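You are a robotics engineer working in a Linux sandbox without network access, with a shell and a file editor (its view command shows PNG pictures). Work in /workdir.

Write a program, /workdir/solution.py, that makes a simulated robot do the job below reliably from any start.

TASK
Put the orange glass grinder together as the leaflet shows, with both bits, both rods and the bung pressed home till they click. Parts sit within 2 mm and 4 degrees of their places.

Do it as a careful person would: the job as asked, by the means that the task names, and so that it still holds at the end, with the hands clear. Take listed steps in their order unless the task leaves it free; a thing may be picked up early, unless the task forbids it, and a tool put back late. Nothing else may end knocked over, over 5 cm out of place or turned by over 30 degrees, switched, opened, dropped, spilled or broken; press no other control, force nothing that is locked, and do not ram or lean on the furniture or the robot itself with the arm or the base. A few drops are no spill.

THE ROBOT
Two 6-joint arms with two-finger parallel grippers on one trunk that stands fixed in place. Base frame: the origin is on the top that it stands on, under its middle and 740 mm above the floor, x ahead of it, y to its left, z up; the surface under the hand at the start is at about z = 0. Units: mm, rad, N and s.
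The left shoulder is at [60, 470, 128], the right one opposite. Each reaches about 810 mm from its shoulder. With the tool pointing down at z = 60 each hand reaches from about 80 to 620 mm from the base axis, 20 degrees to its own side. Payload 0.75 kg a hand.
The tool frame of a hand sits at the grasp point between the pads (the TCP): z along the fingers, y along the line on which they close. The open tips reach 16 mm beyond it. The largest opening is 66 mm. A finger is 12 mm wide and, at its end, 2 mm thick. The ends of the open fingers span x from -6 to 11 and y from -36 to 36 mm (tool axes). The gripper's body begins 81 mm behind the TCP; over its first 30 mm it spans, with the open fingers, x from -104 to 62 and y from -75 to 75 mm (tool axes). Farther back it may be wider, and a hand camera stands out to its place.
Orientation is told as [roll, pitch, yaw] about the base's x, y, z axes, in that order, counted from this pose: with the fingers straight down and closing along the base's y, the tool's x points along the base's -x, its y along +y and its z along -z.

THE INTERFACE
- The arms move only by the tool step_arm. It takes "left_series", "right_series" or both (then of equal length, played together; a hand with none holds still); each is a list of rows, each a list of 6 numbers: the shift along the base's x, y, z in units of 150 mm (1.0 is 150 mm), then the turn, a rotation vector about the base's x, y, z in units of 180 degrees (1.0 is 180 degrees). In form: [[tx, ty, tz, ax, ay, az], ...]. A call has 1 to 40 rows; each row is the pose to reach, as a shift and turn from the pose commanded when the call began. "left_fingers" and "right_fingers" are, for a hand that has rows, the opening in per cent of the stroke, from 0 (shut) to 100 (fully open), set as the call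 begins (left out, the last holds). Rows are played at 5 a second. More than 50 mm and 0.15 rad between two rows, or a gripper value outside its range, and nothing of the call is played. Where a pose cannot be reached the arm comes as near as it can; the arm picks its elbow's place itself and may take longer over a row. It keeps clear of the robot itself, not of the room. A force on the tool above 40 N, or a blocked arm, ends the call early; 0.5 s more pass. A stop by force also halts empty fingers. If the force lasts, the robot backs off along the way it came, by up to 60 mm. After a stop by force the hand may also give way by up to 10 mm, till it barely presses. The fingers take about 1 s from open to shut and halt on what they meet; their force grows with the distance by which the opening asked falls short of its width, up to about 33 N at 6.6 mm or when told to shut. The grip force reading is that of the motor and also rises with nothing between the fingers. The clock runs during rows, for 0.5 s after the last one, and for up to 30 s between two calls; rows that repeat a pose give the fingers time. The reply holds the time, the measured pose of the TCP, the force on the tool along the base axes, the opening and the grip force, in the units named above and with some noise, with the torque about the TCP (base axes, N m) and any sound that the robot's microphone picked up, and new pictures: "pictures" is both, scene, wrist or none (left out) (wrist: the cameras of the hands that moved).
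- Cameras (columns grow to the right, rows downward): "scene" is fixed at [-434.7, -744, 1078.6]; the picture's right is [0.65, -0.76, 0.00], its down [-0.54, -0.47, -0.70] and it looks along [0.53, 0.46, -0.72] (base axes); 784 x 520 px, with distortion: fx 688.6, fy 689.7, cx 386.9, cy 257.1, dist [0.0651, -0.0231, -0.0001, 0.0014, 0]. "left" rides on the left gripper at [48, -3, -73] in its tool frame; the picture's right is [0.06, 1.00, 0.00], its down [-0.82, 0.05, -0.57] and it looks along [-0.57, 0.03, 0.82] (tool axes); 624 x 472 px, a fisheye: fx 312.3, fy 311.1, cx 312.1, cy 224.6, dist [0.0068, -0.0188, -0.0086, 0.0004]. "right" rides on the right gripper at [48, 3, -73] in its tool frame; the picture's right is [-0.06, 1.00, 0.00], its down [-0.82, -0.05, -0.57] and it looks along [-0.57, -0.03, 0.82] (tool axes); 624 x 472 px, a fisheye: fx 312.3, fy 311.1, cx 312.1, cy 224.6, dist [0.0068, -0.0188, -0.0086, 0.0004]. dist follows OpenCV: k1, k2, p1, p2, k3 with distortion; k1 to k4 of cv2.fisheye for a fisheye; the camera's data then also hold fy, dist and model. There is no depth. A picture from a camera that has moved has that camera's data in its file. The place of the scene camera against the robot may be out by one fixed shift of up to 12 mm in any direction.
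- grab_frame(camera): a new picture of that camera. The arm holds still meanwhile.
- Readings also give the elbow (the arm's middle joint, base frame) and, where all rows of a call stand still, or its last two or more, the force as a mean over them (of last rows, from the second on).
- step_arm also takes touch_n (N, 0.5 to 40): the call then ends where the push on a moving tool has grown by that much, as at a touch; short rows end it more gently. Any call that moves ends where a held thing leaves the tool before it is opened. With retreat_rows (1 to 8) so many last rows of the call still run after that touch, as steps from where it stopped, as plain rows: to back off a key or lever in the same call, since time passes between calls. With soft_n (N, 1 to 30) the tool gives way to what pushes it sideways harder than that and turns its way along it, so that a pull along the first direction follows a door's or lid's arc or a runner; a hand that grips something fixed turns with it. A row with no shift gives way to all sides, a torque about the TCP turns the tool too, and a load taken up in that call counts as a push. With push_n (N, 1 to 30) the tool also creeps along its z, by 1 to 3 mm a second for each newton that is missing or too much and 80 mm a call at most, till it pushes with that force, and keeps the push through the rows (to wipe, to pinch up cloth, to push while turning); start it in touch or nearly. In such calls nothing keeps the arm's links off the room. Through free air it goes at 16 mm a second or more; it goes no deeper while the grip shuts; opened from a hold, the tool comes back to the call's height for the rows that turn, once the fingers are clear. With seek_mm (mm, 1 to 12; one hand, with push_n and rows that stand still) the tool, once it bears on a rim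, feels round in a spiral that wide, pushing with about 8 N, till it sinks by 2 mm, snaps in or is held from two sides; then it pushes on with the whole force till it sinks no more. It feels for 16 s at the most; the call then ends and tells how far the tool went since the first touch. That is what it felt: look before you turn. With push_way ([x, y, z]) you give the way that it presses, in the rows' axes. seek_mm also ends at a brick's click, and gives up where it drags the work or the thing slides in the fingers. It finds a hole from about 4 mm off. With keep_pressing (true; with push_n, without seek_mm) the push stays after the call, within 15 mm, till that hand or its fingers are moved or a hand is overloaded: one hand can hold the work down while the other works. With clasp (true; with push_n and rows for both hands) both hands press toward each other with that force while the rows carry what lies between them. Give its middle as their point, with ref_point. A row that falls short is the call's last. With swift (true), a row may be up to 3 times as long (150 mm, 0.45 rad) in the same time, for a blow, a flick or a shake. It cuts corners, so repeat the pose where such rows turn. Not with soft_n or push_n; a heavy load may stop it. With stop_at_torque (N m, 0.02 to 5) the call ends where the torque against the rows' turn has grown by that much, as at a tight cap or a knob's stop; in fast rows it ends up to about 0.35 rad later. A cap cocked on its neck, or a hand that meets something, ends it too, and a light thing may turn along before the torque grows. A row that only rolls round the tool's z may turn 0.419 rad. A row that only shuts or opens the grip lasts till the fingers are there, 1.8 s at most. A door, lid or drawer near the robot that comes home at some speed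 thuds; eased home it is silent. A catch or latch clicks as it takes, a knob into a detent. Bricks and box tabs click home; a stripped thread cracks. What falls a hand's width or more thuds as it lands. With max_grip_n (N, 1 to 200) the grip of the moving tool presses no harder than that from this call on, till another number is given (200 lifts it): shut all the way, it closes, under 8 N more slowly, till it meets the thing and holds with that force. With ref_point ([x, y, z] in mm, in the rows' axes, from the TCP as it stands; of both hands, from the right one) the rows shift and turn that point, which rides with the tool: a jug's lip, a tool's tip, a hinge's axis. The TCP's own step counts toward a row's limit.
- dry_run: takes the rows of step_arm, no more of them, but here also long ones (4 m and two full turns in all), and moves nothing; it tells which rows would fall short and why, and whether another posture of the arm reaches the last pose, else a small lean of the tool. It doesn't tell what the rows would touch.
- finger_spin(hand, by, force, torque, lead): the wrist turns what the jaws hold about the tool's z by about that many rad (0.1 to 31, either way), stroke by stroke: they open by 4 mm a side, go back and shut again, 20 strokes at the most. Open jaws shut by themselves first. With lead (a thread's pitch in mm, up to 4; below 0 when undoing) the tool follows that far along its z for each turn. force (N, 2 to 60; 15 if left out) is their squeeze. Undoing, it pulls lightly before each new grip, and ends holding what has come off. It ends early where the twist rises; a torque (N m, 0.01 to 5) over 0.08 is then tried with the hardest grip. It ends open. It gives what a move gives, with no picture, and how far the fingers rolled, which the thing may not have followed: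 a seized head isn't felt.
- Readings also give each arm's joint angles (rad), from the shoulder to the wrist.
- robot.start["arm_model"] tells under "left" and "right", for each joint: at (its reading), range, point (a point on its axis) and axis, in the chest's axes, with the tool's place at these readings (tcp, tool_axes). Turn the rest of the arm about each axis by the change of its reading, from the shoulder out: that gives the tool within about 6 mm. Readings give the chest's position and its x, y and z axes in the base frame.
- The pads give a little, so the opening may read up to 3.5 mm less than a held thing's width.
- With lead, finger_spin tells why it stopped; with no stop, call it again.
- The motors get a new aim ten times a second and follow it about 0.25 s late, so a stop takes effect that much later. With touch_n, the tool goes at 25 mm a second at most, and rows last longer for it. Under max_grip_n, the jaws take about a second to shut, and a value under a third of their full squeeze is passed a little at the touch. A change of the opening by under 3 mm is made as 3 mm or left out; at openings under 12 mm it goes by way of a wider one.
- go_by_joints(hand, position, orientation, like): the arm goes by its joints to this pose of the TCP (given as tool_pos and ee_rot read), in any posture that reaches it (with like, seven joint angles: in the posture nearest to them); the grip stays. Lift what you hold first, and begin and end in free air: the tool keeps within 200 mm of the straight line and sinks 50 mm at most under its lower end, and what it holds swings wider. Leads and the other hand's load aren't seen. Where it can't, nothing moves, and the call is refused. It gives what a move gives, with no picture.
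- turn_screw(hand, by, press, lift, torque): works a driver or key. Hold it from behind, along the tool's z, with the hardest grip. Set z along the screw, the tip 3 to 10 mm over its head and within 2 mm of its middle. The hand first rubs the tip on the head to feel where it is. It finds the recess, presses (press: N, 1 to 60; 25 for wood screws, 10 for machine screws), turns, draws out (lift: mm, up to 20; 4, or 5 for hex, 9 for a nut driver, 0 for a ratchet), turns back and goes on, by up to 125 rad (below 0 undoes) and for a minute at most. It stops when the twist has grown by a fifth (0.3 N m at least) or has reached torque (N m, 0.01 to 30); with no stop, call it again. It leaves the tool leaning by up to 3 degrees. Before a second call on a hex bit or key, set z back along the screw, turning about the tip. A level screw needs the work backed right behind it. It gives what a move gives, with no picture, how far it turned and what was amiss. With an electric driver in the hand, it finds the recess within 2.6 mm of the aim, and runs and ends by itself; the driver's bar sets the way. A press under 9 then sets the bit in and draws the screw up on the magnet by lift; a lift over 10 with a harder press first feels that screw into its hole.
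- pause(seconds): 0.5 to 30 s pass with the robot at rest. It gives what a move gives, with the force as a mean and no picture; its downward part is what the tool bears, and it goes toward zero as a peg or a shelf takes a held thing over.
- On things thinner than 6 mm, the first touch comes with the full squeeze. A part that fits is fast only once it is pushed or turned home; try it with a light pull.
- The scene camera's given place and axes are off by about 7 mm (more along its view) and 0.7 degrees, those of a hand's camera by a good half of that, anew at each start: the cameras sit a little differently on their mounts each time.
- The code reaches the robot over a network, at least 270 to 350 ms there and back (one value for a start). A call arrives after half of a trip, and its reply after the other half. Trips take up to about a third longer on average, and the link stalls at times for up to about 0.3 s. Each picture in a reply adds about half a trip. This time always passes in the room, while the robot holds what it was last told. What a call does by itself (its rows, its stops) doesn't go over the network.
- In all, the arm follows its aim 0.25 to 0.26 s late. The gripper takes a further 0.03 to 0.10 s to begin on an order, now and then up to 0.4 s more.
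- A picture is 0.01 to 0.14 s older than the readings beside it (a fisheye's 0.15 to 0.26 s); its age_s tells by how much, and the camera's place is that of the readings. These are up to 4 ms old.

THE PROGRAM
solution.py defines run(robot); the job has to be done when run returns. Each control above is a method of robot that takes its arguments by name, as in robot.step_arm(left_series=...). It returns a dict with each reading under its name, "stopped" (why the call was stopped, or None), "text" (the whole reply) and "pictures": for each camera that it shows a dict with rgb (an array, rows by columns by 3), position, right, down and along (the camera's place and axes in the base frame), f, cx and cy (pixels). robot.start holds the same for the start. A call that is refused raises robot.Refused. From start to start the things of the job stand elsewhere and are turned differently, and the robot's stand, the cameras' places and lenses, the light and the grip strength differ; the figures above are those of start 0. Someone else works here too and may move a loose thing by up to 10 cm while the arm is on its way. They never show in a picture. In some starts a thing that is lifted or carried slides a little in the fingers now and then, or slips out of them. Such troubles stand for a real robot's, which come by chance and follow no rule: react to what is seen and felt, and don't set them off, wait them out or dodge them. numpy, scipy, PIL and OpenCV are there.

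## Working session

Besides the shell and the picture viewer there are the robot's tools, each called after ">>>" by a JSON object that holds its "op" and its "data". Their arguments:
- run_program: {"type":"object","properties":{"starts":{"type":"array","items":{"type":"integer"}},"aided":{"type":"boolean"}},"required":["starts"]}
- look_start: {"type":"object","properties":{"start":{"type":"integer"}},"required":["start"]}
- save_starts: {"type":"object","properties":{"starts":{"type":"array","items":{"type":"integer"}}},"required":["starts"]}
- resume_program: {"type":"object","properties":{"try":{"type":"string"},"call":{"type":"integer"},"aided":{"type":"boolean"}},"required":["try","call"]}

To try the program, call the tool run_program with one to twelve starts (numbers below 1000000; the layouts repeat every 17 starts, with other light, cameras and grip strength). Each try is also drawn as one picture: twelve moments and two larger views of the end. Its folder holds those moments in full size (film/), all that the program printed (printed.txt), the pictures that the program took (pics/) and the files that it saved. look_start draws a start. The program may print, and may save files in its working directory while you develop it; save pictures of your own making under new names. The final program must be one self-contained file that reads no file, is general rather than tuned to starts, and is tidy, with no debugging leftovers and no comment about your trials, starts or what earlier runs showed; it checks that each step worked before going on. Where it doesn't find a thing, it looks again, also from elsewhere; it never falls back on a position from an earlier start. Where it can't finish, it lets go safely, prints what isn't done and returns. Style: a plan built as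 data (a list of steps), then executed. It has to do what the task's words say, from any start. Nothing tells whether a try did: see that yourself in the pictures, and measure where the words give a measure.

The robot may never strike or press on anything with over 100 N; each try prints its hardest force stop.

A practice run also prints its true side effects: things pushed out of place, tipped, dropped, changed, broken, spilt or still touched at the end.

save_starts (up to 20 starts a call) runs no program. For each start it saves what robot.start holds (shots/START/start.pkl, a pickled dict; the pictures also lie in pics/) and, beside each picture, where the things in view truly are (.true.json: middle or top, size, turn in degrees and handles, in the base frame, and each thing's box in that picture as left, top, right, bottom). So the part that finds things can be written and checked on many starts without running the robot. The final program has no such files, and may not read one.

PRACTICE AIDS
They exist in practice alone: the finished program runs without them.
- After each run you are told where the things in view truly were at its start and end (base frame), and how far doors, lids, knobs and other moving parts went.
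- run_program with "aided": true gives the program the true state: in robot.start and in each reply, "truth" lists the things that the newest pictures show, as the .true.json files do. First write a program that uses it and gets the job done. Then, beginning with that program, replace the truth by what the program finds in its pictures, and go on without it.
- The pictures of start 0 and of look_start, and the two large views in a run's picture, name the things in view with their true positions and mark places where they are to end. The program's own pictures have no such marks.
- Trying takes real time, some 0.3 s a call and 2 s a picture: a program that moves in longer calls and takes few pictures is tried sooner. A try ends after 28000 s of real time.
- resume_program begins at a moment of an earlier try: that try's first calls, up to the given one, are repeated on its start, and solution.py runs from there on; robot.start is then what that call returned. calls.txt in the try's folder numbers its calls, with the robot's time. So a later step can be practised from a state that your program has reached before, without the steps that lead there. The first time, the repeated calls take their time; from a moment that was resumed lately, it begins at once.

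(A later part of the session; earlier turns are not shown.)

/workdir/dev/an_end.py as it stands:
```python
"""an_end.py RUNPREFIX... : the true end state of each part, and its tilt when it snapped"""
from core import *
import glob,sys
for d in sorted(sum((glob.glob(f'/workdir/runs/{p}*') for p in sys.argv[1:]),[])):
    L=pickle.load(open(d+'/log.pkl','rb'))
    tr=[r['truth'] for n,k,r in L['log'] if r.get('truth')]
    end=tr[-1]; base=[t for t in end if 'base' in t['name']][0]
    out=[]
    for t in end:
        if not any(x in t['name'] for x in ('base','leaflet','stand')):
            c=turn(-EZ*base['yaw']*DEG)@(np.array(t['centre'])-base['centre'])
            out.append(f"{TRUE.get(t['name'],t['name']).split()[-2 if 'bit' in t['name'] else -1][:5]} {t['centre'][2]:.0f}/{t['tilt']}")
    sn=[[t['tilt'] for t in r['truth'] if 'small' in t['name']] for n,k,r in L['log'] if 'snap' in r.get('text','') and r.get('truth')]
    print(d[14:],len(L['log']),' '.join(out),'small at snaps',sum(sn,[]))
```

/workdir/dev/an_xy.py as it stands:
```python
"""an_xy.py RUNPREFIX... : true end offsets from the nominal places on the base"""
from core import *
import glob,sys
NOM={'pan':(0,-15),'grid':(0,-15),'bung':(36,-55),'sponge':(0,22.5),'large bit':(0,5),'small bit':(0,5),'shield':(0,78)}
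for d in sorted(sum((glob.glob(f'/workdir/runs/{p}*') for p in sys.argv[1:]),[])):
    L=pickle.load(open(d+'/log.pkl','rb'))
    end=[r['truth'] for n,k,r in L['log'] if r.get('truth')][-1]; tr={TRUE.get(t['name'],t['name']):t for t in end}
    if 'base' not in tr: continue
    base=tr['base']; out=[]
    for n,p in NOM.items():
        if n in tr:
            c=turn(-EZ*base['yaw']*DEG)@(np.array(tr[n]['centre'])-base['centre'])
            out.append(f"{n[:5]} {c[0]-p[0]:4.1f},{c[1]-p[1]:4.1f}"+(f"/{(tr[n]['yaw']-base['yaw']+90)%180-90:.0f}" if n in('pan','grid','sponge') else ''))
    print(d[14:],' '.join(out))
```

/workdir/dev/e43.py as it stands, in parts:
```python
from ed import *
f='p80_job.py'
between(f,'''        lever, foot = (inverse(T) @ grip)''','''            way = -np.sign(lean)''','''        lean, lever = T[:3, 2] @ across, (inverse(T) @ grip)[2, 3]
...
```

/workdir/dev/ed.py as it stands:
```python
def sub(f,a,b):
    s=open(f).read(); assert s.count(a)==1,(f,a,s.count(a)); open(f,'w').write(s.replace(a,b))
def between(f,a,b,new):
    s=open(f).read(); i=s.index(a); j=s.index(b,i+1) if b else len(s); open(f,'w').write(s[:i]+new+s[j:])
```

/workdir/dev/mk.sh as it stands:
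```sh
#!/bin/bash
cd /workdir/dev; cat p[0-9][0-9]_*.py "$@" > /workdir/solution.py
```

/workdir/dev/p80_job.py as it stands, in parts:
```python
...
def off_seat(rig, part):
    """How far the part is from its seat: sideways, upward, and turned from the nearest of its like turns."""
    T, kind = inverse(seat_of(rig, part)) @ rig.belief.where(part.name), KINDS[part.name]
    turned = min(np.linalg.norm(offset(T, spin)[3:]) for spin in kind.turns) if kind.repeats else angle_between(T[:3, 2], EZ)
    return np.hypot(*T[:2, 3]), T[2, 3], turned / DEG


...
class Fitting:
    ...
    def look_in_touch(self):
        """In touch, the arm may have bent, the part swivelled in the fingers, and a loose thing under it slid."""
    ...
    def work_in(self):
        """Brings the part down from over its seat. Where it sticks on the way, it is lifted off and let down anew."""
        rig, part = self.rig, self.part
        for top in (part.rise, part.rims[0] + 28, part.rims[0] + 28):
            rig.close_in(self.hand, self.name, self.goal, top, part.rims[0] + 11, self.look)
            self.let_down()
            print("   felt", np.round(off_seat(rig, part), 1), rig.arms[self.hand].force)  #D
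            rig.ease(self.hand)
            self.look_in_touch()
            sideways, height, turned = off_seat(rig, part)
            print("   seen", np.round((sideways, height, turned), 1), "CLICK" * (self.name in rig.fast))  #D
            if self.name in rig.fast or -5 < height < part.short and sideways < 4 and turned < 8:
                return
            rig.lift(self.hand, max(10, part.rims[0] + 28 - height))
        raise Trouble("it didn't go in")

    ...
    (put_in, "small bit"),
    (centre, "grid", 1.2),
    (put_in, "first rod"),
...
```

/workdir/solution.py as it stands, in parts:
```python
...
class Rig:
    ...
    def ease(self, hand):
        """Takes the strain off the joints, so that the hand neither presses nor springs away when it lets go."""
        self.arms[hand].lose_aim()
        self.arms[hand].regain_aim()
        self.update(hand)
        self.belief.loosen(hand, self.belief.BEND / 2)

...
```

```bash
cd /workdir/dev; mkdir -p old46; cp p??_*.py old46/; python3 - <<'E'
from ed import *
f='p80_job.py'
sub(f,'''            rig.ease(self.hand)
            self.look_in_touch()
            sideways, height, turned = off_seat(rig, part)
''','''            rig.ease(self.hand)
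            if self.name == "sponge" and self.height() < 3:  # the slot hides its best edges, so it is bound to fit worse
                rig.belief.scores[self.name] = 0
            self.look_in_touch()
            sideways, height, turned = off_seat(rig, part)
''')
sub(f,'(centre, "grid", 1.2)','(centre, "grid", 1.0)')
E
./mk.sh x_log.py; python3 -m py_compile ../solution.py
```

```text
(no output)
```

>>> {"op": "run_program", "data": {"starts": [213,303,305,310,230,231,232,233], "aided": true}}

```text
start 213: the program ran to its end; ended at 1082 s after 644 calls; force stops 0; side effects: none; picture: runs/047_start213/film.png
truly, at the start (base frame, mm): grinder motor base middle [343.0, -50.0, 63.0], turned -83.0 degrees; grinder water pan middle [229.0, 180.0, 13.0], turned -39.0 degrees; grinder work grid middle [281.0, -254.0, 12.0], turned -76.0 degrees; wick sponge middle [472.0, -182.0, 23.0], turned 41.0 degrees; splash shield middle [432.0, 352.0, 69.0], turned -92.0 degrees; large grinding bit middle [226.0, -361.0, 11.0], turned -9.0 degrees; small grinding bit middle [119.0, -243.0, 15.0], turned -85.0 degrees; filler bung middle [368.0, 389.0, 10.0], turned -51.0 degrees; shield rod middle [428.0, 232.0, 42.0], turned -92.0 degrees; shield rod middle [426.0, 182.0, 42.0], turned -92.0 degrees; draining stand middle [429.0, 272.0, 16.0], turned -92.0 degrees; grinder leaflet middle [654.0, -215.0, 133.0], turned -90.0 degrees
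truly, at the end (base frame, mm): grinder motor base middle [343.0, -50.0, 63.0], turned -83.0 degrees; grinder water pan middle [328.0, -51.0, 85.0], turned -83.0 degrees; grinder work grid middle [327.0, -52.0, 103.0], turned -83.0 degrees; wick sponge middle [364.0, -47.0, 99.0], turned -84.0 degrees; splash shield middle [420.0, -41.0, 133.0], turned -83.0 degrees; large grinding bit middle [348.0, -50.0, 105.0], turned 30.0 degrees; small grinding bit middle [348.0, -50.0, 131.0], turned -108.0 degrees; filler bung middle [292.0, -92.0, 101.0], turned -136.0 degrees; shield rod middle [413.0, 19.0, 96.0], turned -129.0 degrees; shield rod middle [427.0, -101.0, 96.0], turned 143.0 degrees; draining stand middle [428.0, 273.0, 16.0], turned -92.0 degrees
[644] the grinder is put together

start 303: the program ran to its end; ended at 1149 s after 655 calls; force stops 0; side effects: none; picture: runs/047_start303/film.png
truly, at the start (base frame, mm): grinder motor base middle [282.0, 36.0, 63.0], turned -100.0 degrees; grinder water pan middle [99.0, 258.0, 13.0], turned 132.0 degrees; grinder work grid middle [255.0, -193.0, 12.0], turned -78.0 degrees; wick sponge middle [420.0, -314.0, 23.0], turned -176.0 degrees; splash shield middle [351.0, 408.0, 69.0], turned -92.0 degrees; large grinding bit middle [42.0, -126.0, 11.0], turned -40.0 degrees; small grinding bit middle [336.0, -371.0, 15.0], turned -47.0 degrees; filler bung middle [429.0, 410.0, 10.0], turned 86.0 degrees; shield rod middle [347.0, 288.0, 42.0], turned -92.0 degrees; shield rod middle [345.0, 238.0, 42.0], turned -92.0 degrees; draining stand middle [348.0, 328.0, 16.0], turned -92.0 degrees; grinder leaflet middle [558.0, -28.0, 133.0], turned -88.0 degrees
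truly, at the end (base frame, mm): grinder motor base middle [282.0, 36.0, 63.0], turned -100.0 degrees; grinder water pan middle [267.0, 39.0, 85.0], turned -100.0 degrees; grinder work grid middle [267.0, 39.0, 103.0], turned -100.0 degrees; wick sponge middle [304.0, 33.0, 99.0], turned -100.0 degrees; splash shield middle [359.0, 23.0, 133.0], turned -100.0 degrees; large grinding bit middle [287.0, 35.0, 105.0], turned 102.0 degrees; small grinding bit middle [287.0, 35.0, 131.0], turned -116.0 degrees; filler bung middle [222.0, 11.0, 101.0], turned 150.0 degrees; shield rod middle [369.0, 82.0, 96.0], turned -145.0 degrees; shield rod middle [349.0, -37.0, 96.0], turned -115.0 degrees; draining stand middle [346.0, 330.0, 16.0], turned -92.0 degrees
[91] grid: lost sight of it on the way down
[655] the grinder is put together

start 305: the program ran to its end; ended at 1309 s after 729 calls; force stops 0; side effects: none; picture: runs/047_start305/film.png
truly, at the start (base frame, mm): grinder motor base middle [210.0, -46.0, 63.0], turned -86.0 degrees; grinder water pan middle [68.0, 167.0, 13.0], turned 51.0 degrees; grinder work grid middle [361.0, -231.0, 12.0], turned 97.0 degrees; wick sponge middle [171.0, -342.0, 23.0], turned 57.0 degrees; splash shield middle [311.0, 338.0, 69.0], turned -83.0 degrees; large grinding bit middle [116.0, -202.0, 11.0], turned 89.0 degrees; small grinding bit middle [112.0, -329.0, 15.0], turned 137.0 degrees; filler bung middle [394.0, 41.0, 10.0], turned 101.0 degrees; shield rod middle [327.0, 219.0, 42.0], turned -83.0 degrees; shield rod middle [333.0, 169.0, 42.0], turned -83.0 degrees; grinder leaflet middle [547.0, -155.0, 133.0], turned -89.0 degrees; draining stand middle [322.0, 259.0, 16.0],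 turned -83.0 degrees
truly, at the end (base frame, mm): grinder motor base middle [210.0, -46.0, 63.0], turned -86.0 degrees; grinder water pan middle [195.0, -47.0, 85.0], turned -86.0 degrees; grinder work grid middle [196.0, -47.0, 103.0], turned -86.0 degrees; wick sponge middle [233.0, -45.0, 99.0], turned -86.0 degrees; splash shield middle [288.0, -40.0, 133.0], turned -86.0 degrees; large grinding bit middle [215.0, -45.0, 105.0], turned -38.0 degrees; small grinding bit middle [215.0, -45.0, 131.0], turned -128.0 degrees; filler bung middle [158.0, -85.0, 101.0], turned 116.0 degrees; shield rod middle [284.0, 20.0, 96.0], turned -146.0 degrees; shield rod middle [292.0, -100.0, 96.0], turned -163.0 degrees; draining stand middle [318.0, 264.0, 16.0], turned -83.0 degrees
[67] pan: stopped in row 15 (left hand): the held thing left the tool; the commanded pose is now the measured one
[729] the grinder is put together

start 310: the program ran to its end; ended at 1351 s after 774 calls; force stops 0; side effects: none; picture: runs/047_start310/film.png
truly, at the start (base frame, mm): grinder motor base middle [315.0, -50.0, 63.0], turned -90.0 degrees; grinder water pan middle [148.0, 245.0, 13.0], turned 124.0 degrees; grinder work grid middle [56.0, -153.0, 12.0], turned 39.0 degrees; wick sponge middle [305.0, -191.0, 23.0], turned -154.0 degrees; splash shield middle [499.0, 311.0, 69.0], turned -75.0 degrees; large grinding bit middle [437.0, -308.0, 11.0], turned 71.0 degrees; small grinding bit middle [234.0, -249.0, 15.0], turned -123.0 degrees; filler bung middle [229.0, 74.0, 10.0], turned -65.0 degrees; shield rod middle [529.0, 195.0, 42.0], turned -75.0 degrees; shield rod middle [541.0, 146.0, 42.0], turned -75.0 degrees; draining stand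 middle [519.0, 233.0, 16.0], turned -75.0 degrees; grinder leaflet middle [597.0, -214.0, 133.0], turned -93.0 degrees
truly, at the end (base frame, mm): grinder motor base middle [315.0, -50.0, 63.0], turned -90.0 degrees; grinder water pan middle [300.0, -51.0, 85.0], turned -90.0 degrees; grinder work grid middle [300.0, -50.0, 103.0], turned -90.0 degrees; wick sponge middle [338.0, -51.0, 99.0], turned 90.0 degrees; splash shield middle [393.0, -51.0, 133.0], turned -90.0 degrees; large grinding bit middle [320.0, -50.0, 105.0], turned 22.0 degrees; small grinding bit middle [320.0, -50.0, 131.0], turned 174.0 degrees; filler bung middle [260.0, -86.0, 101.0], turned -45.0 degrees; shield rod middle [393.0, 10.0, 96.0], turned -135.0 degrees; shield rod middle [393.0, -110.0, 96.0], turned -171.0 degrees
[774] the grinder is put together

start 230: the program ran to its end; ended at 1162 s after 701 calls; force stops 0; side effects: none; picture: runs/047_start230/film.png
truly, at the start (base frame, mm): grinder motor base middle [343.0, -50.0, 63.0], turned -83.0 degrees; grinder water pan middle [229.0, 180.0, 13.0], turned -39.0 degrees; grinder work grid middle [281.0, -254.0, 12.0], turned -76.0 degrees; wick sponge middle [472.0, -182.0, 23.0], turned 41.0 degrees; splash shield middle [432.0, 352.0, 69.0], turned -92.0 degrees; large grinding bit middle [226.0, -361.0, 11.0], turned -9.0 degrees; small grinding bit middle [119.0, -243.0, 15.0], turned -85.0 degrees; filler bung middle [368.0, 389.0, 10.0], turned -51.0 degrees; shield rod middle [428.0, 232.0, 42.0], turned -92.0 degrees; shield rod middle [426.0, 182.0, 42.0], turned -92.0 degrees; draining stand middle [429.0, 272.0, 16.0], turned -92.0 degrees; grinder leaflet middle [654.0,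 -215.0, 133.0], turned -90.0 degrees
truly, at the end (base frame, mm): grinder motor base middle [343.0, -50.0, 63.0], turned -83.0 degrees; grinder water pan middle [328.0, -52.0, 85.0], turned -83.0 degrees; grinder work grid middle [328.0, -51.0, 103.0], turned -83.0 degrees; wick sponge middle [365.0, -47.0, 99.0], turned -83.0 degrees; splash shield middle [420.0, -40.0, 133.0], turned -83.0 degrees; large grinding bit middle [348.0, -50.0, 105.0], turned 32.0 degrees; small grinding bit middle [348.0, -50.0, 131.0], turned -108.0 degrees; filler bung middle [292.0, -92.0, 101.0], turned -145.0 degrees; shield rod middle [413.0, 19.0, 96.0], turned -143.0 degrees; shield rod middle [427.0, -100.0, 96.0], turned 144.0 degrees; draining stand middle [427.0, 273.0, 16.0], turned -92.0 degrees
[701] the grinder is put together

start 231: the program ran to its end; ended at 1153 s after 645 calls; force stops 0; side effects: none; picture: runs/047_start231/film.png
truly, at the start (base frame, mm): grinder motor base middle [260.0, -42.0, 63.0], turned -20.0 degrees; grinder water pan middle [160.0, 191.0, 13.0], turned 35.0 degrees; grinder work grid middle [214.0, -266.0, 12.0], turned 16.0 degrees; wick sponge middle [70.0, -316.0, 23.0], turned -84.0 degrees; splash shield middle [394.0, 350.0, 69.0], turned -100.0 degrees; large grinding bit middle [304.0, -456.0, 11.0], turned 119.0 degrees; small grinding bit middle [359.0, -269.0, 15.0], turned 83.0 degrees; filler bung middle [469.0, 298.0, 10.0], turned 17.0 degrees; shield rod middle [372.0, 232.0, 42.0], turned -100.0 degrees; shield rod middle [364.0, 182.0, 42.0], turned -100.0 degrees; draining stand middle [380.0, 271.0, 16.0], turned -100.0 degrees; grinder leaflet middle [608.0, -200.0, 133.0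], turned -83.0 degrees
truly, at the end (base frame, mm): grinder motor base middle [260.0, -42.0, 63.0], turned -20.0 degrees; grinder water pan middle [255.0, -56.0, 85.0], turned -20.0 degrees; grinder work grid middle [254.0, -55.0, 103.0], turned -20.0 degrees; wick sponge middle [267.0, -20.0, 99.0], turned 160.0 degrees; splash shield middle [287.0, 31.0, 133.0], turned -20.0 degrees; large grinding bit middle [261.0, -37.0, 105.0], turned -130.0 degrees; small grinding bit middle [261.0, -37.0, 131.0], turned 135.0 degrees; filler bung middle [275.0, -105.0, 101.0], turned 76.0 degrees; shield rod middle [230.0, 52.0, 96.0], turned -156.0 degrees; shield rod middle [343.0, 11.0, 96.0], turned -125.0 degrees; draining stand middle [377.0, 273.0, 16.0], turned -101.0 degrees
[645] the grinder is put together

start 232: the program ran to its end; ended at 1244 s after 718 calls; force stops 0; side effects: none; picture: runs/047_start232/film.png
truly, at the start (base frame, mm): grinder motor base middle [230.0, 59.0, 63.0], turned 155.0 degrees; grinder water pan middle [237.0, 284.0, 13.0], turned -175.0 degrees; grinder work grid middle [80.0, -262.0, 12.0], turned 60.0 degrees; wick sponge middle [484.0, -18.0, 23.0], turned -121.0 degrees; splash shield middle [427.0, 433.0, 69.0], turned -70.0 degrees; large grinding bit middle [407.0, -297.0, 11.0], turned 97.0 degrees; small grinding bit middle [126.0, -129.0, 15.0], turned 147.0 degrees; filler bung middle [407.0, -68.0, 10.0], turned -130.0 degrees; shield rod middle [469.0, 321.0, 42.0], turned -70.0 degrees; shield rod middle [486.0, 274.0, 42.0], turned -70.0 degrees; draining stand middle [455.0, 358.0, 16.0], turned -70.0 degrees; grinder leaflet middle [654.0, -132.0, 133.0], turned -90.0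 degrees
truly, at the end (base frame, mm): grinder motor base middle [230.0, 59.0, 63.0], turned 155.0 degrees; grinder water pan middle [236.0, 72.0, 85.0], turned 155.0 degrees; grinder work grid middle [236.0, 71.0, 103.0], turned 155.0 degrees; wick sponge middle [221.0, 37.0, 99.0], turned 155.0 degrees; splash shield middle [196.0, -12.0, 133.0], turned -25.0 degrees; large grinding bit middle [228.0, 54.0, 105.0], turned 178.0 degrees; small grinding bit middle [228.0, 54.0, 131.0], turned 132.0 degrees; filler bung middle [221.0, 123.0, 101.0], turned -111.0 degrees; shield rod middle [251.0, -37.0, 96.0], turned -165.0 degrees; shield rod middle [143.0, 13.0, 96.0], turned -146.0 degrees; draining stand middle [453.0, 360.0, 16.0], turned -70.0 degrees
[32] pan: stopped in row 7 (left hand): the held thing left the tool; the commanded pose is now the measured one
[344] large bit: lost sight of it on the way down
[718] the grinder is put together

start 233: the program ran to its end; ended at 1177 s after 657 calls; force stops 0; side effects: none; picture: runs/047_start233/film.png
truly, at the start (base frame, mm): grinder motor base middle [173.0, 2.0, 63.0], turned -91.0 degrees; grinder water pan middle [88.0, 250.0, 13.0], turned 98.0 degrees; grinder work grid middle [225.0, -198.0, 12.0], turned -45.0 degrees; wick sponge middle [38.0, -117.0, 23.0], turned 122.0 degrees; splash shield middle [339.0, 214.0, 69.0], turned -95.0 degrees; large grinding bit middle [70.0, -274.0, 11.0], turned 7.0 degrees; small grinding bit middle [384.0, -351.0, 15.0], turned -146.0 degrees; filler bung middle [235.0, 355.0, 10.0], turned 10.0 degrees; shield rod middle [329.0, 95.0, 42.0], turned -95.0 degrees; shield rod middle [325.0, 45.0, 42.0], turned -95.0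 degrees; draining stand middle [332.0, 135.0, 16.0], turned -95.0 degrees; grinder leaflet middle [537.0, -109.0, 133.0], turned -96.0 degrees
truly, at the end (base frame, mm): grinder motor base middle [173.0, 2.0, 63.0], turned -91.0 degrees; grinder water pan middle [158.0, 2.0, 85.0], turned -91.0 degrees; grinder work grid middle [158.0, 3.0, 103.0], turned -91.0 degrees; wick sponge middle [195.0, 2.0, 99.0], turned -91.0 degrees; splash shield middle [251.0, 1.0, 133.0], turned -91.0 degrees; large grinding bit middle [178.0, 2.0, 105.0], turned -147.0 degrees; small grinding bit middle [178.0, 2.0, 131.0], turned -167.0 degrees; filler bung middle [118.0, -33.0, 101.0], turned -61.0 degrees; shield rod middle [252.0, 60.0, 96.0], turned -76.0 degrees; shield rod middle [249.0, -60.0, 96.0], turned -76.0 degrees
[657] the grinder is put together
```

```bash
cd /workdir/dev; ls; cat mkfinal.sh; cat an_final.py; export OMP_NUM_THREADS=1; python an_end.py 047 | tail -40
```

```text
an1.py
an_end.py
an_felt.py
an_final.py
an_grid.py
an_meas.py
an_pan.py
an_press.py
an_slip.py
an_sw.py
an_xy.py
cl.py
col.py
core.py
cu.py
cv.py
dbg1.py
dbg2.py
dbg3.py
dbg4.py
e1.py
e2.py
e3.py
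e4.py
e41.py
e42.py
e43.py
e5.py
e6.py
e_.py
ed.py
fake.py
final035.py
final046.py
fing.pkl
fing0.py
fing1.py
fing2.py
fing3.py
fits0.pkl
hv.py
id1.py
id2.py
id3.py
id4.py
id5.py
id6.pkl
id6.py
id7.py
jl.py
js.py
k1.py
k2.py
k3.py
k4.py
kcal.py
kcal2.py
kin.py
kobs.pkl
lib0.py
lk.py
lt.py
meas0.py
meas1.py
meas2.py
mk.sh
mkcases.py
mkfinal.sh
old17
old21
old24
old28
old29
old30
old34
old36
old40
old42
old46
p00_head.py
p10_shape.py
p15_parts.py
p20_picture.py
p30_hand.py
p40_arm.py
p50_belief.py
p55_view.py
p60_room.py
p70_rig.py
p75_grips.py
p80_job.py
prof.py
replay0.py
replay1.py
replay2.py
rp.py
sc.py
st.py
sv.py
t1.py
t2.py
t3.py
t_alias.py
t_all.py
t_bits.py
t_c.py
t_case.py
t_dbg.py
t_drop.py
t_find.py
t_hand.py
t_held.py
t_held2.py
t_lying.py
t_on.py
t_pan.py
t_plan.py
t_rel.py
t_rest.py
t_rest2.py
t_rest3.py
t_same.py
t_seat.py
t_shield.py
t_tr.py
t_track.py
tg.py
tr.py
view.py
x_away.py
x_drop.py
x_id.py
x_id2.py
x_k.py
x_lay.py
x_level.py
x_log.py
x_low.py
x_over.py
x_rig.py
x_short.py
zm.py
#!/bin/bash
cd /workdir/dev; cat p[0-9][0-9]_*.py | grep -v '#D$' > /workdir/solution.py
python3 -m py_compile /workdir/solution.py && wc /workdir/solution.py
import numpy as np
# base(x,y,yaw), pan, grid, sponge, shield (x,y,yaw), large, small, bung, rod, rod (x,y)
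D={
300:[(230,59,155),(236,72,155),(235,72,155),(220,38,155),(197,-12,-25),(228,54),(228,54),(220,123),(251,-37),(143,13)],
301:[(173,2,-91),(158,2,-91),(157,2,-91),(195,1,-91),(250,1,-91),(178,2),(178,2),(117,-34),(252,60),(249,-60)],
302:[(177,54,-85),(162,53,-85),(162,53,-85),(199,57,95),(255,60,-85),(182,54),(182,54),(126,14),(250,121),(260,1)],
303:[(282,35,-100),(268,39,-100),(268,39,-100),(305,33,-100),(359,23,-100),(287,35),(287,35),(223,10),(369,81),(348,-37)],
304:[(206,23,-170),(203,38,-170),(203,39,-169),(210,1,11),(220,-53,-170),(207,18),(207,19),(161,71),(279,-43),(161,-64)],
305:[(210,-46,-86),(194,-46,-86),(195,-46,-86),(232,-43,-86),(288,-40,-86),(215,-45),(215,-45),(157,-85),(284,20),(292,-100)],
306:[(260,-94,-95),(245,-92,-95),(245,-92,-95),(282,-95,85),(337,-101,-95),(265,-94),(265,-94),(201,-124),(343,-41),(332,-161)],
307:[(244,-48,-155),(238,-34,-156),(237,-35,-156),(253,-69,-156),(276,-119,-155),(246,-52),(246,-52),(188,-14),(331,-94),(222,-144)],
308:[(194,-37,-91),(179,-37,-91),(179,-37,-91),(217,-37,89),(272,-38,-91),(199,-38),(199,-38),(139,-72),(273,21),(271,-99)],
309:[(171,-6,173),(173,9,173),(174,10,173),(169,-27,173),(161,-82,173),(171,-11),(170,-11),(143,54),(221,-91),(102,-75)],
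310:[(315,-50,-90),(301,-51,-90),(300,-51,-90),(338,-52,-90),(393,-51,-90),(320,-50),(320,-50),(260,-87),(393,10),(393,-110)],
311:[(191,-59,-79),(176,-61,-79),(176,-61,-79),(214,-54,-79),(268,-43,-79),(196,-58),(196,-58),(144,-104),(257,15),(279,-103)]}
N=np.array([(0,-15),(0,-15),(0,22.5),(0,78),(0,5),(0,5),(36,-55),(-60,78),(60,78)],float)
names='pan grid sponge shield large small bung rod rod'.split()
for s,d in D.items():
    P=np.array([p[:2] for p in d],float); M=np.vstack([[0,0],N])
    fix=[0,5,6,8,9]   # the base and what is fixed to it give its pose more finely than the rounded figures
    A,B=M[fix]-M[fix].mean(0),P[fix]-P[fix].mean(0)
    a=np.arctan2((A[:,0]*B[:,1]-A[:,1]*B[:,0]).sum(),(A*B).sum()); R=np.array([[np.cos(a),-np.sin(a)],[np.sin(a),np.cos(a)]])
    e=(P-P[fix].mean(0))@R+M[fix].mean(0)-M
    print(s,f'{np.degrees(a):.1f}/{d[0][2]}',' '.join(f'{n} {np.hypot(*v):.1f}' for n,v in zip(names,e[1:])),'turn',[int((p[2]-d[0][2]+90)%180-90) for p in d[1:5]])
047_start213 644 pan 85/0 grid 103/0 spong 99/0 shiel 133/0 large 105/0 small 131/1 bung 101/0 rod 96/0 rod 96/0 small at snaps [0, 0, 1, 1, 1]
047_start230 701 pan 85/0 grid 103/0 spong 99/0 shiel 133/0 large 105/0 small 131/1 bung 101/0 rod 96/0 rod 96/0 small at snaps [0, 0, 2, 1, 1]
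047_start231 645 pan 85/0 grid 103/0 spong 99/0 shiel 133/0 large 105/0 small 131/1 bung 101/0 rod 96/0 rod 96/0 small at snaps [0, 0, 2, 1, 1]
047_start232 718 pan 85/0 grid 103/0 spong 99/0 shiel 133/0 large 105/0 small 131/1 bung 101/0 rod 96/0 rod 96/0 small at snaps [0, 0, 4, 1, 1]
047_start233 657 pan 85/0 grid 103/0 spong 99/0 shiel 133/0 large 105/0 small 131/1 bung 101/0 rod 96/0 rod 96/0 small at snaps [0, 3, 1, 1]
047_start303 655 pan 85/0 grid 103/0 spong 99/0 shiel 133/0 large 105/0 small 131/1 bung 101/0 rod 96/0 rod 96/0 small at snaps [0, 0, 3, 1, 1]
047_start305 729 pan 85/0 grid 103/0 spong 99/0 shiel 133/0 large 105/0 small 131/1 bung 101/0 rod 96/0 rod 96/0 small at snaps [0, 0, 1, 1, 1]
047_start310 774 pan 85/0 grid 103/0 spong 99/0 shiel 133/0 large 105/0 small 131/0 bung 101/0 rod 96/0 rod 96/0 small at snaps [0, 0, 1, 0, 0]
```

```bash
cd /workdir/dev; export OMP_NUM_THREADS=1; python an_xy.py 047 | tail -20; ./mkfinal.sh; cp ../solution.py final048.py; awk 'length>125' ../solution.py | wc -l; grep -nE '#D|truth|pickle|open\(|\.save|imwrite' ../solution.py; mkdir -p old48; cp p??_*.py old48/; diff final046.py final048.py
```

```text
047_start213 pan -0.8,-0.0/0 grid  0.0,-1.1/0 bung -0.5,-0.7 spong -0.4,-1.3/-1 large  0.6,-0.0 small  0.6,-0.0
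047_start230 pan  0.2,-0.1/0 grid -0.8,-0.0/0 bung -0.5,-0.7 spong -0.3,-0.3/0 large  0.6,-0.0 small  0.6,-0.0
047_start231 pan  0.1, 0.1/0 grid -1.2, 0.7/0 bung -0.4, 0.9 spong -0.9, 0.6/0 large -0.8, 0.0 small -0.8, 0.0
047_start232 pan  0.1, 0.7/0 grid -0.4, 1.6/0 bung -0.8, 0.8 spong -1.1, 1.2/0 large -0.3, 0.4 small -0.3, 0.4
047_start233 pan  0.3, 0.0/0 grid -0.7,-0.0/0 bung -0.0, 0.6 spong -0.4,-0.5/0 large -0.1,-0.0 small -0.1,-0.0
047_start303 pan -0.3,-0.3/0 grid -0.3,-0.3/0 bung -1.0, 0.3 spong -0.9,-0.3/0 large  0.1, 0.1 small  0.1, 0.1
047_start305 pan -0.0,-0.0/0 grid  0.0, 1.0/0 bung -0.7, 0.4 spong  0.6, 0.5/0 large -0.6, 0.1 small -0.6, 0.1
047_start310 pan  1.0, 0.0/0 grid -0.0, 0.0/0 bung  0.0, 0.0 spong  1.0, 0.5/0 large  0.0, 0.0 small  0.0, 0.0
  2335  15085 118518 /workdir/solution.py
0
2066a2067,2068
>             if self.name == "sponge" and self.height() < 3:  # the slot hides its best edges, so it is bound to fit worse
>                 rig.belief.scores[self.name] = 0
2316c2318
<     (centre, "grid", 1.2),
---
>     (centre, "grid", 1.0),
```

```bash
cd /workdir; cat solution.py | sed -n 1,420p
```

```text
"""Puts the orange glass grinder together: pan, grid, bung, sponge, both bits, both rods and the shield.

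The things are found in the pictures of the hand cameras, by fitting their known shapes. One filter keeps
track of the things and of the errors of the arms and cameras, so that a hand or the part in it can be
steered by sight. Each part is fetched, lined up over its seat, lowered by feel, pressed till it clicks
where it is a push fit, and then looked at. The steps stand in PLAN, at the end of the file.

Units are mm, rad and N unless degrees are named; a pose is a 4 x 4 matrix, in the base frame if no other is named.
"""

import collections
import contextlib
import functools
import itertools
import re

import cv2
import numpy as np
from scipy.ndimage import gaussian_filter1d
from scipy.spatial.transform import Rotation

DEG = np.pi / 180
EX, EY, EZ = np.eye(3)
HANDS = ("left", "right")


# ------------------------------------------------------------------ geometry

def turn(vector):
    """Rotation matrix of a rotation vector."""
    return cv2.Rodrigues(np.asarray(vector, float))[0]


def frame(position=(0, 0, 0), rotation=None):
    T = np.eye(4)
    T[:3, 3] = position
    if rotation is not None:
        T[:3, :3] = rotation
    return T


def inverse(T):
    return frame(-T[:3, :3].T @ T[:3, 3], T[:3, :3].T)


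def apply(T, points):
    return np.asarray(points, float) @ T[:3, :3].T + T[:3, 3]


def nudge(T, d):
    """T shifted by d[:3] and turned by d[3:], both in its own axes."""
    return T @ frame(d[:3], turn(d[3:]))


def offset(A, B):
    """The d for which nudge(A, d) is B."""
    T = inverse(A) @ B
    return np.r_[T[:3, 3], Rotation.from_matrix(T[:3, :3]).as_rotvec()]


def skew(v):
    return np.array([[0, -v[2], v[1]], [v[2], 0, -v[0]], [-v[1], v[0], 0.0]])


def riding(T):
    """Matrix that turns a nudge of a frame into the nudge of a frame riding on it at T."""
    R = T[:3, :3].T
    return np.block([[R, -R @ skew(T[:3, 3])], [np.zeros((3, 3)), R]])


def unit(v):
    v = np.asarray(v, float)
    return v / np.maximum(np.linalg.norm(v, axis=-1, keepdims=True), 1e-12)


def angle_between(a, b):
    return float(np.arccos(np.clip(unit(a) @ unit(b), -1, 1)))


def spread(*sigmas):
    """Covariance of a pose from three sigmas in mm and three in degrees."""
    return np.diag(np.square(np.array(sigmas) * [1, 1, 1, DEG, DEG, DEG]))


# ------------------------------------------------------------------ shapes

# Colours of lit tops, by what factors they may look darker or lighter, and how much their tint varies.
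COLOURS = dict(table=(75, 114, 110, 0.4, 1.5, 1), orange=(166, 90, 52, 0.35, 1.5, 1), white=(160, 160, 145, 0.48, 1.8, 1),
               black=(30, 31, 29, 0.0, 2.67, 1), grey=(100, 100, 90, 0.5, 2.5, 1), grit=(115, 120, 105, 0.3, 2.1, 1.1),
               red=(124, 36, 29, 0.3, 1.7, 1.6), yellow=(161, 145, 47, 0.35, 1.6, 1.1), brass=(130, 103, 38, 0.45, 2, 1.6),
               olive=(52, 60, 22, 0.5, 2.6, 1.6), steel=(85, 90, 82, 0.4, 2.2, 1.2), wood=(136, 116, 82, 0.45, 1.6, 1),
               hole=(21, 20, 12, 0.0, 2.5, 2.5))
NAMES, DARK = list(COLOURS), 15.0
TONES = np.log(np.array([c[:3] for c in COLOURS.values()]) + DARK)
SHINY = ["olive", "steel", "grit"]


class Shape:
    """A rigid thing made of boxes and upright cylinders, with sample points on its edges."""

    def __init__(self, pitch):
        self.pitch, self.period = pitch, 0
        self.boxes, self.posts, self.limbs, self.panes = [], [], [], []
        self.points, self.tangents, self.inward = np.zeros((3, 0, 3))
        self.trust = np.zeros(0)

    def edge(self, points, tangents, trust, inward=(0, 0, 0)):
        self.points = np.vstack([self.points, points])
        self.tangents = np.vstack([self.tangents, np.broadcast_to(tangents, points.shape)])
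        self.inward = np.vstack([self.inward, np.broadcast_to(inward, points.shape)])
        self.trust = np.r_[self.trust, np.broadcast_to(trust, len(points))]

    def stations(self, length):
        n = max(1, int(length / self.pitch + 0.43))
        return (np.arange(n) + 0.5) / n

    def line(self, a, b, trust=1.0):
        a, b = np.array(a, float), np.array(b, float)
        self.edge(a + np.outer(self.stations(np.linalg.norm(b - a)), b - a), unit(b - a), trust)

    def ring(self, x, y, z, r, trust=1.0):
        a = 2 * np.pi * self.stations(2 * np.pi * r * max(1, self.pitch / 1.5))
        c, s = np.cos(a), np.sin(a)
        self.edge(np.c_[x + r * c, y + r * s, z + 0 * a], np.c_[-s, c, 0 * a], trust)

    def box(self, xs, ys, zs, colour, trust=1.0, foot=0.0):
        xs, ys = sorted(xs), sorted(ys)
        self.boxes.append(np.r_[xs[0], ys[0], zs[0], xs[1], ys[1], zs[1], NAMES.index(colour)])
        corners = [(xs[0], ys[0]), (xs[1], ys[0]), (xs[1], ys[1]), (xs[0], ys[1])]
        for a, b in zip(corners, corners[1:] + corners[:1]):
            if trust:
                self.line(a + (zs[1],), b + (zs[1],), trust)
                self.line(a + (zs[0],), a + (zs[1],), trust)
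            if foot:
                self.line(a + (zs[0],), b + (zs[0],), foot)

    def post(self, x, y, r, zs, colour, trust=1.0, foot=0.0, side=None):
        self.posts.append(np.r_[x, y, r, zs, NAMES.index(colour)])
        side = trust if side is None else side
        if trust:
            self.ring(x, y, zs[1], r, trust)
        if foot:
            self.ring(x, y, zs[0], r, foot)
        if side:
            for s in self.stations((zs[1] - zs[0]) * max(1, self.pitch / 1.5)):
                self.limbs.append((x, y, zs[0] + s * (zs[1] - zs[0]), r, side))

    def hole(self, x, y, r, z, trust=1.0):
        self.post(x, y, r, (z - 0.3, z + 0.01), "hole", trust, side=0)

    def spot(self, x, y, z, half, trust):
        """A dark square printed on a light top."""
        for way in (EX, EY, -EX, -EY):
            self.edge(np.array([[x, y, z]]) + half * way, np.cross(EZ, way), trust, -way)

    def loaded(self, load):
        """This shape together with others, given as (shape, shift) pairs."""
        whole = Shape(self.pitch)
        for shape, (x, y, z) in [(self, (0, 0, 0))] + load:
            whole.boxes += [b + [x, y, z, x, y, z, 0] for b in shape.boxes]
            whole.posts += [p + [x, y, 0, z, z, 0] for p in shape.posts]
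            whole.limbs += [np.add(limb, [x, y, z, 0, 0]) for limb in shape.limbs]
            whole.edge(shape.points + (x, y, z), shape.tangents, shape.trust, shape.inward)
        return whole if load else self

    def samples(self, eye):
        """Edge points as seen from eye: places, tangents, the way into printed squares, weights."""
        points, tangents, inward, trust = [self.points], [self.tangents], [self.inward], [self.trust]
        if self.limbs:
            limbs = np.array(self.limbs)
            to_eye = eye[:2] - limbs[:, :2]
            ratio = limbs[:, 3] / np.maximum(np.linalg.norm(to_eye, axis=1), 1e-6)
            for sign in (1, -1):
                a = np.arctan2(to_eye[:, 1], to_eye[:, 0]) + sign * np.arccos(np.minimum(ratio, 1))
                points.append(limbs[:, :3] + limbs[:, 3:4] * np.c_[np.cos(a), np.sin(a), 0 * a])
                tangents.append(np.tile(EZ, (len(a), 1)))
                inward.append(np.zeros((len(a), 3)))
                trust.append(limbs[:, 4] * (ratio < 0.6))
        return [np.concatenate(v) for v in (points, tangents, inward, trust)]

    def bounds(self):
        """The lowest and the highest corner of a box round the thing."""
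        corners = [b[i:i + 3] for b in self.boxes + self.panes for i in (0, 3)]
        corners += [np.r_[p[:2] + sign * p[2], p[4 if sign > 0 else 3]] for p in self.posts for sign in (-1, 1)]
        return np.min(corners or self.points, 0), np.max(corners or self.points, 0)

    def distance(self, points):
        """How far the points lie outside the thing."""
        best = np.full(len(points), np.inf)
        gaps = [np.maximum(b[:3] - points, points - b[3:6]) for b in self.boxes + self.panes]
        gaps += [np.c_[np.hypot(*(points[:, :2] - p[:2]).T) - p[2], np.maximum(p[3] - points[:, 2], points[:, 2] - p[4])]
                 for p in self.posts]
        for gap in gaps:
            best = np.minimum(best, np.linalg.norm(np.maximum(gap, 0), axis=1) + np.minimum(gap.max(1), 0))
        return best

    def cast(self, eye, rays, shrink=0.0):
        """First hits of rays from eye: distances, normals, colour numbers."""
        n = len(rays)
        rays = np.where(np.abs(rays) < 1e-9, 1e-9, rays)
        best, normal, colour = np.full(n, np.inf), np.zeros((n, 3)), np.zeros(n, int)
        for b in self.boxes:
            t0, t1 = (b[:3] + shrink - eye) / rays, (b[3:6] - shrink - eye) / rays
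            near = np.minimum(t0, t1)
            t = near.max(1)
            hit = (t < np.maximum(t0, t1).min(1)) & (t > 0) & (t < best)
            best[hit], colour[hit] = t[hit], b[6]
            normal[hit] = -np.sign(rays[hit]) * (near[hit] == t[hit, None])
        flat = np.sum(rays[:, :2] ** 2, 1)
        for p in self.posts:
            o = eye[:2] - p[:2]
            mid = -(rays[:, :2] @ o) / flat
            square = mid ** 2 - (o @ o - (p[2] - shrink) ** 2) / flat
            half = np.sqrt(np.maximum(square, 0))
            t0, t1 = (p[3] + shrink - eye[2]) / rays[:, 2], (p[4] - shrink - eye[2]) / rays[:, 2]
            t = np.maximum(mid - half, np.minimum(t0, t1))
            hit = (square > 0) & (t < np.minimum(mid + half, np.maximum(t0, t1))) & (t > 0) & (t < best)
            best[hit], colour[hit] = t[hit], p[5]
            wall = np.c_[(o + t[hit, None] * rays[hit, :2]) / p[2], np.zeros(hit.sum())]
            normal[hit] = np.where((t == mid - half)[hit, None], wall, -np.sign(rays[hit, 2:]) * EZ)
        return best, normal, colour


def cast_all(bodies, rays, shrink=0.0):
    """First hits of camera rays on (shape, pose in the camera) pairs; a miss has the table's colour."""
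    n = len(rays)
    best, normal, colour = np.full(n, np.inf), np.zeros((n, 3)), np.zeros(n, int)
    for shape, T in bodies:
        low, high = shape.bounds
        middle = apply(T, (low + high) / 2)
        aside = middle @ middle - np.maximum(rays @ middle, 0) ** 2
        near = np.flatnonzero(aside < np.sum((high - low + 2 - 2 * shrink) ** 2) / 4)
        if len(near):
            t, normals, colours = shape.cast(inverse(T)[:3, 3], rays[near] @ T[:3, :3], shrink)
            hit = t < best[near]
            best[near[hit]], normal[near[hit]], colour[near[hit]] = t[hit], normals[hit] @ T[:3, :3].T, colours[hit]
    return best, normal, colour


# ------------------------------------------------------------------ the things of the job

TOP, STAND_TOP = 72.0, 18.0  # heights of the motor base's top and of the stand
LEDGE, PLATE = 19.0, 6.6  # height of the pan's ledges, thickness of the grid
SHAFT, SOCKET_X, SOCKET_Y = (0, 5), 60, 78


def base_shape():
    s = Shape(4.0)
    s.box((-84.7, 84.7), (-94.8, 94.8), (5, TOP), "orange", foot=0.3)
    for k in (1, -1):
        s.box((k * 69, k * 75.8), (-30, 0), (TOP, TOP + 5.9), "orange", foot=0.5)
        s.box((-15, 15), (k * 69 - 15, k * 75.8 - 15), (TOP, TOP + 5.9), "orange", foot=0.5)
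        s.hole(k * SOCKET_X, SOCKET_Y, 5.65, TOP)
    s.post(*SHAFT, 5.95, (TOP, TOP + 21.5), "steel", foot=0.5)
    s.post(*SHAFT, 4, (TOP, TOP + 52.5), "steel", trust=0.3, side=1)
    return s


def pan_shape():
    s = Shape(3.0)
    s.box((-67.9, 67.9), (-67.9, 67.9), (0, 3.6), "black", trust=0, foot=0.3)
    for k in (1, -1):
        s.box((k * 65.15, k * 67.9), (-67.9, 67.9), (0, 25.3), "black")
        s.box((-67.9, 67.9), (k * 65.15, k * 67.9), (0, 25.3), "black")
        s.box((k * 59.3, k * 65.15), (-65.15, 65.15), (3.6, LEDGE - 0.5), "black", foot=0.5)
        s.line((-65, k * 65.15, 3.6), (65, k * 65.15, 3.6), 0.5)
    s.post(0, 20, 9.4, (3.6, 16), "black", foot=0.5)
    s.hole(0, 20, 7.1, 16)
    return s


def grid_shape():
    s = Shape(3.0)
    s.box((-64.2, 64.2), (-64.2, 9.4), (0, PLATE), "white", foot=0.3)
    s.box((-64.2, 64.2), (44.6, 64.2), (0, PLATE), "white", foot=0.3)
    for k in (1, -1):
        s.box((k * 10.6, k * 64.2), (9.4, 30.4), (0, PLATE), "white", foot=0.3)
        s.box((k * 13.6, k * 64.2), (30.4, 44.6), (0, PLATE), "white", foot=0.3)
        s.box((k * 59.6, k * 62.8), (-44.8, 44.8), (PLATE, 22.5), "white")
    s.hole(36, -40, 5.95, PLATE)
    s.period = 9
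    for i, j in itertools.product(range(-6, 7), repeat=2):
        if not (abs(i) <= 1 <= j <= 5 or abs(i) == 2 and 3 <= j <= 5 or 3 <= i <= 5 and -5 <= j <= -4):
            s.spot(s.period * i, s.period * j, PLATE + 0.18, 2.95, 0.5)
    return s


def sponge_shape():
    s = Shape(1.5)
    s.box((-12, 12), (-5.2, 5.2), (0, 46), "yellow", trust=0.5, foot=0.5)
    s.box((-13, 13), (-6.5, 6.5), (1.5, 44.5), "yellow", foot=1)
    return s


def bung_shape():
    s = Shape(1.5)
    s.post(0, 0, 4.1, (0, 2.3), "red", trust=0, foot=0.3)
    s.post(0, 0, 5.4, (2.3, 7), "red", foot=1, side=0.5)
    s.post(0, 0, 11, (7, 17.4), "red", foot=1)
    s.post(0, 0, 9.7, (17.4, 19), "red", trust=0.5, side=0)
    return s


def large_bit_shape():
    s = Shape(1.5)
    s.post(0, 0, 9.45, (0, 2), "olive", trust=0.3, foot=1, side=1)
    s.post(0, 0, 9.45, (2, 16.8), "grit")
    s.post(0, 0, 9.45, (16.8, 22), "olive")
    s.post(0, 0, 4.3, (-0.01, 22.01), "hole", foot=1, side=0)
    return s


def small_bit_shape():
    s = Shape(1.5)
    s.post(0, 0, 7.05, (0, 14), "olive", foot=1)
    s.post(0, 0, 4.3, (-0.01, 1), "hole", trust=0, foot=1)
    s.post(0, 0, 2.9, (15.9, 28.6), "grit", foot=0.5)
    return s


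def rod_shape():
    s = Shape(1.5)
    s.post(0, 0, 5, (1.5, 14), "steel", trust=0, foot=0.3, side=1)
    s.post(0, 0, 3.5, (0, 1.5), "steel", trust=0, foot=0.3)
    s.post(0, 0, 7.95, (14, 24), "black", foot=1)
    s.post(0, 0, 4.97, (24, 71.5), "steel", trust=0, foot=0.5, side=1)
    s.post(0, 0, 3.3, (71.5, 75), "steel", trust=0.5, side=0)
    return s


def shield_shape():
    s = Shape(2.0)
    for k in (1, -1):
        s.post(k * SOCKET_X, 0, 8.7, (0, 36), "black", foot=1)
        s.hole(k * SOCKET_X, 0, 5.4, 36, trust=0.3)
    s.box((-51.9, 51.9), (-2.5, 2.5), (95, 102), "black", foot=1)
    s.panes.append(np.array([-52, -2, 0, 52, 2, 96]))
    return s


def stand_shape():
    s = Shape(3.0)
    s.box((-169.6, 169.6), (-29.8, 29.8), (0, STAND_TOP - 0.4), "wood", foot=0.3)
    for x in (40, 90, 140):
        s.hole(x, 0, 5.9, STAND_TOP - 0.3)
    for x in (-140, -20):
        s.post(x, 0, 4.5, (STAND_TOP, 32), "wood", trust=0.3)
    return s


def leaflet_shape():
    """The sheet and its prop, in the axes of the leaning sheet."""
    s = Shape(8.0)
    s.box((-210, 210), (-0.5, 0), (0, 297), "white", trust=0)
    s.line((-210, -0.5, 0), (210, -0.5, 0))
    for x in (-210, 210):
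        s.line((x, -0.5, 0), (x, -0.5, 110))
    s.box((71.5, 132), (-0.6, -0.5), (10.5, 77.5), "orange", trust=1, foot=1)
    s.box((78, 126), (-0.7, -0.6), (14, 62), "grey", trust=0)
    s.panes.append(np.array([-210, 0, -90, 210, 170, 297]))
    return s


def fixed_shape():
    """The robot's mast and the feet of its arms."""
    s = Shape(50)
    s.post(0, 0, 60, (0, 70), "black", trust=0)
    s.post(0, 0, 40, (0, 1000), "black", trust=0)
    for side in (1, -1):
        s.post(60, side * 470, 115, (0, 30), "black", trust=0)
        s.post(60, side * 470, 86, (0, 190), "black", trust=0)
    return s


def resting(shape, axis, angle):
    """The pose in which the shape lies on a level top when tipped by that many degrees."""
    R = turn(axis * angle * DEG)
    return frame((0, 0, -min(shape.points @ R[2])), R)


class Kind:
    """What is known of a thing: its shape, its telling colours, how often it repeats round its axis
    (0 if round), and the ways in which it can lie besides upright: axis, angle, and odds against upright."""

    def __init__(self, shape, colours, repeats, tipped=(), upright=np.eye(4), marked=None):
        self.shape, self.colours, self.repeats = shape, colours, repeats
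        self.rests = [upright] + [resting(shape, axis, angle) for axis, angle, _ in tipped]
        self.odds = [1] + [odds for *_, odds in tipped]
        self.middle, self.size = np.mean(shape.bounds, 0), np.ptp(shape.bounds, axis=0)
        self.marked = self.middle if marked is None else marked  # the middle of its largest spot of colour
        angles = np.linspace(0, 2 * np.pi, repeats or 24, endpoint=False)
        self.turns = np.array([frame(rotation=turn(EZ * angle)) for angle in angles])


YELLOWS = ["yellow", "brass", "olive"]
ROD = Kind(rod_shape(), ["steel", "black"], 0, [(EX, 93.5, 1)])
KINDS = {
    "base": Kind(base_shape(), ["orange"], 1),
    "stand": Kind(stand_shape(), ["wood"], 1),
    "pan": Kind(pan_shape(), ["black"], 1),
    "grid": Kind(grid_shape(), ["white"], 1),
    "leaflet": Kind(leaflet_shape(), ["white"], 1, upright=frame((0, 0, 10), turn(-31 * DEG * EX))),
    "shield": Kind(shield_shape(), ["black"], 2, [(EX, 94, 1)], marked=(0, 0, 98.5)),
    "sponge": Kind(sponge_shape(), YELLOWS, 2, [(EX, 90, 0.9), (EY, 90, 0.9)]),
    "large bit": Kind(large_bit_shape(), YELLOWS, 0, [(EX, 90, 0.9), (EX, 180, 0.85)]),
    "small bit": Kind(small_bit_shape(), YELLOWS, 0, [(EX, 90, 0.9)]),
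    "bung": Kind(bung_shape(), ["red"], 0, [(EX, 46, 0.9), (EX, 90, 1), (EX, 180, 1.03)]),
    "first rod": ROD,
    "second rod": ROD,
}
ON_STAND = {"first rod": (90, 0, 4), "second rod": (40, 0, 4), "shield": (-80, 0, STAND_TOP)}
FIXED = fixed_shape()


# ------------------------------------------------------------------ pictures

class Picture:
    """One picture of a fisheye camera with its lens; `clear` marks the pixels that show the room."""
```

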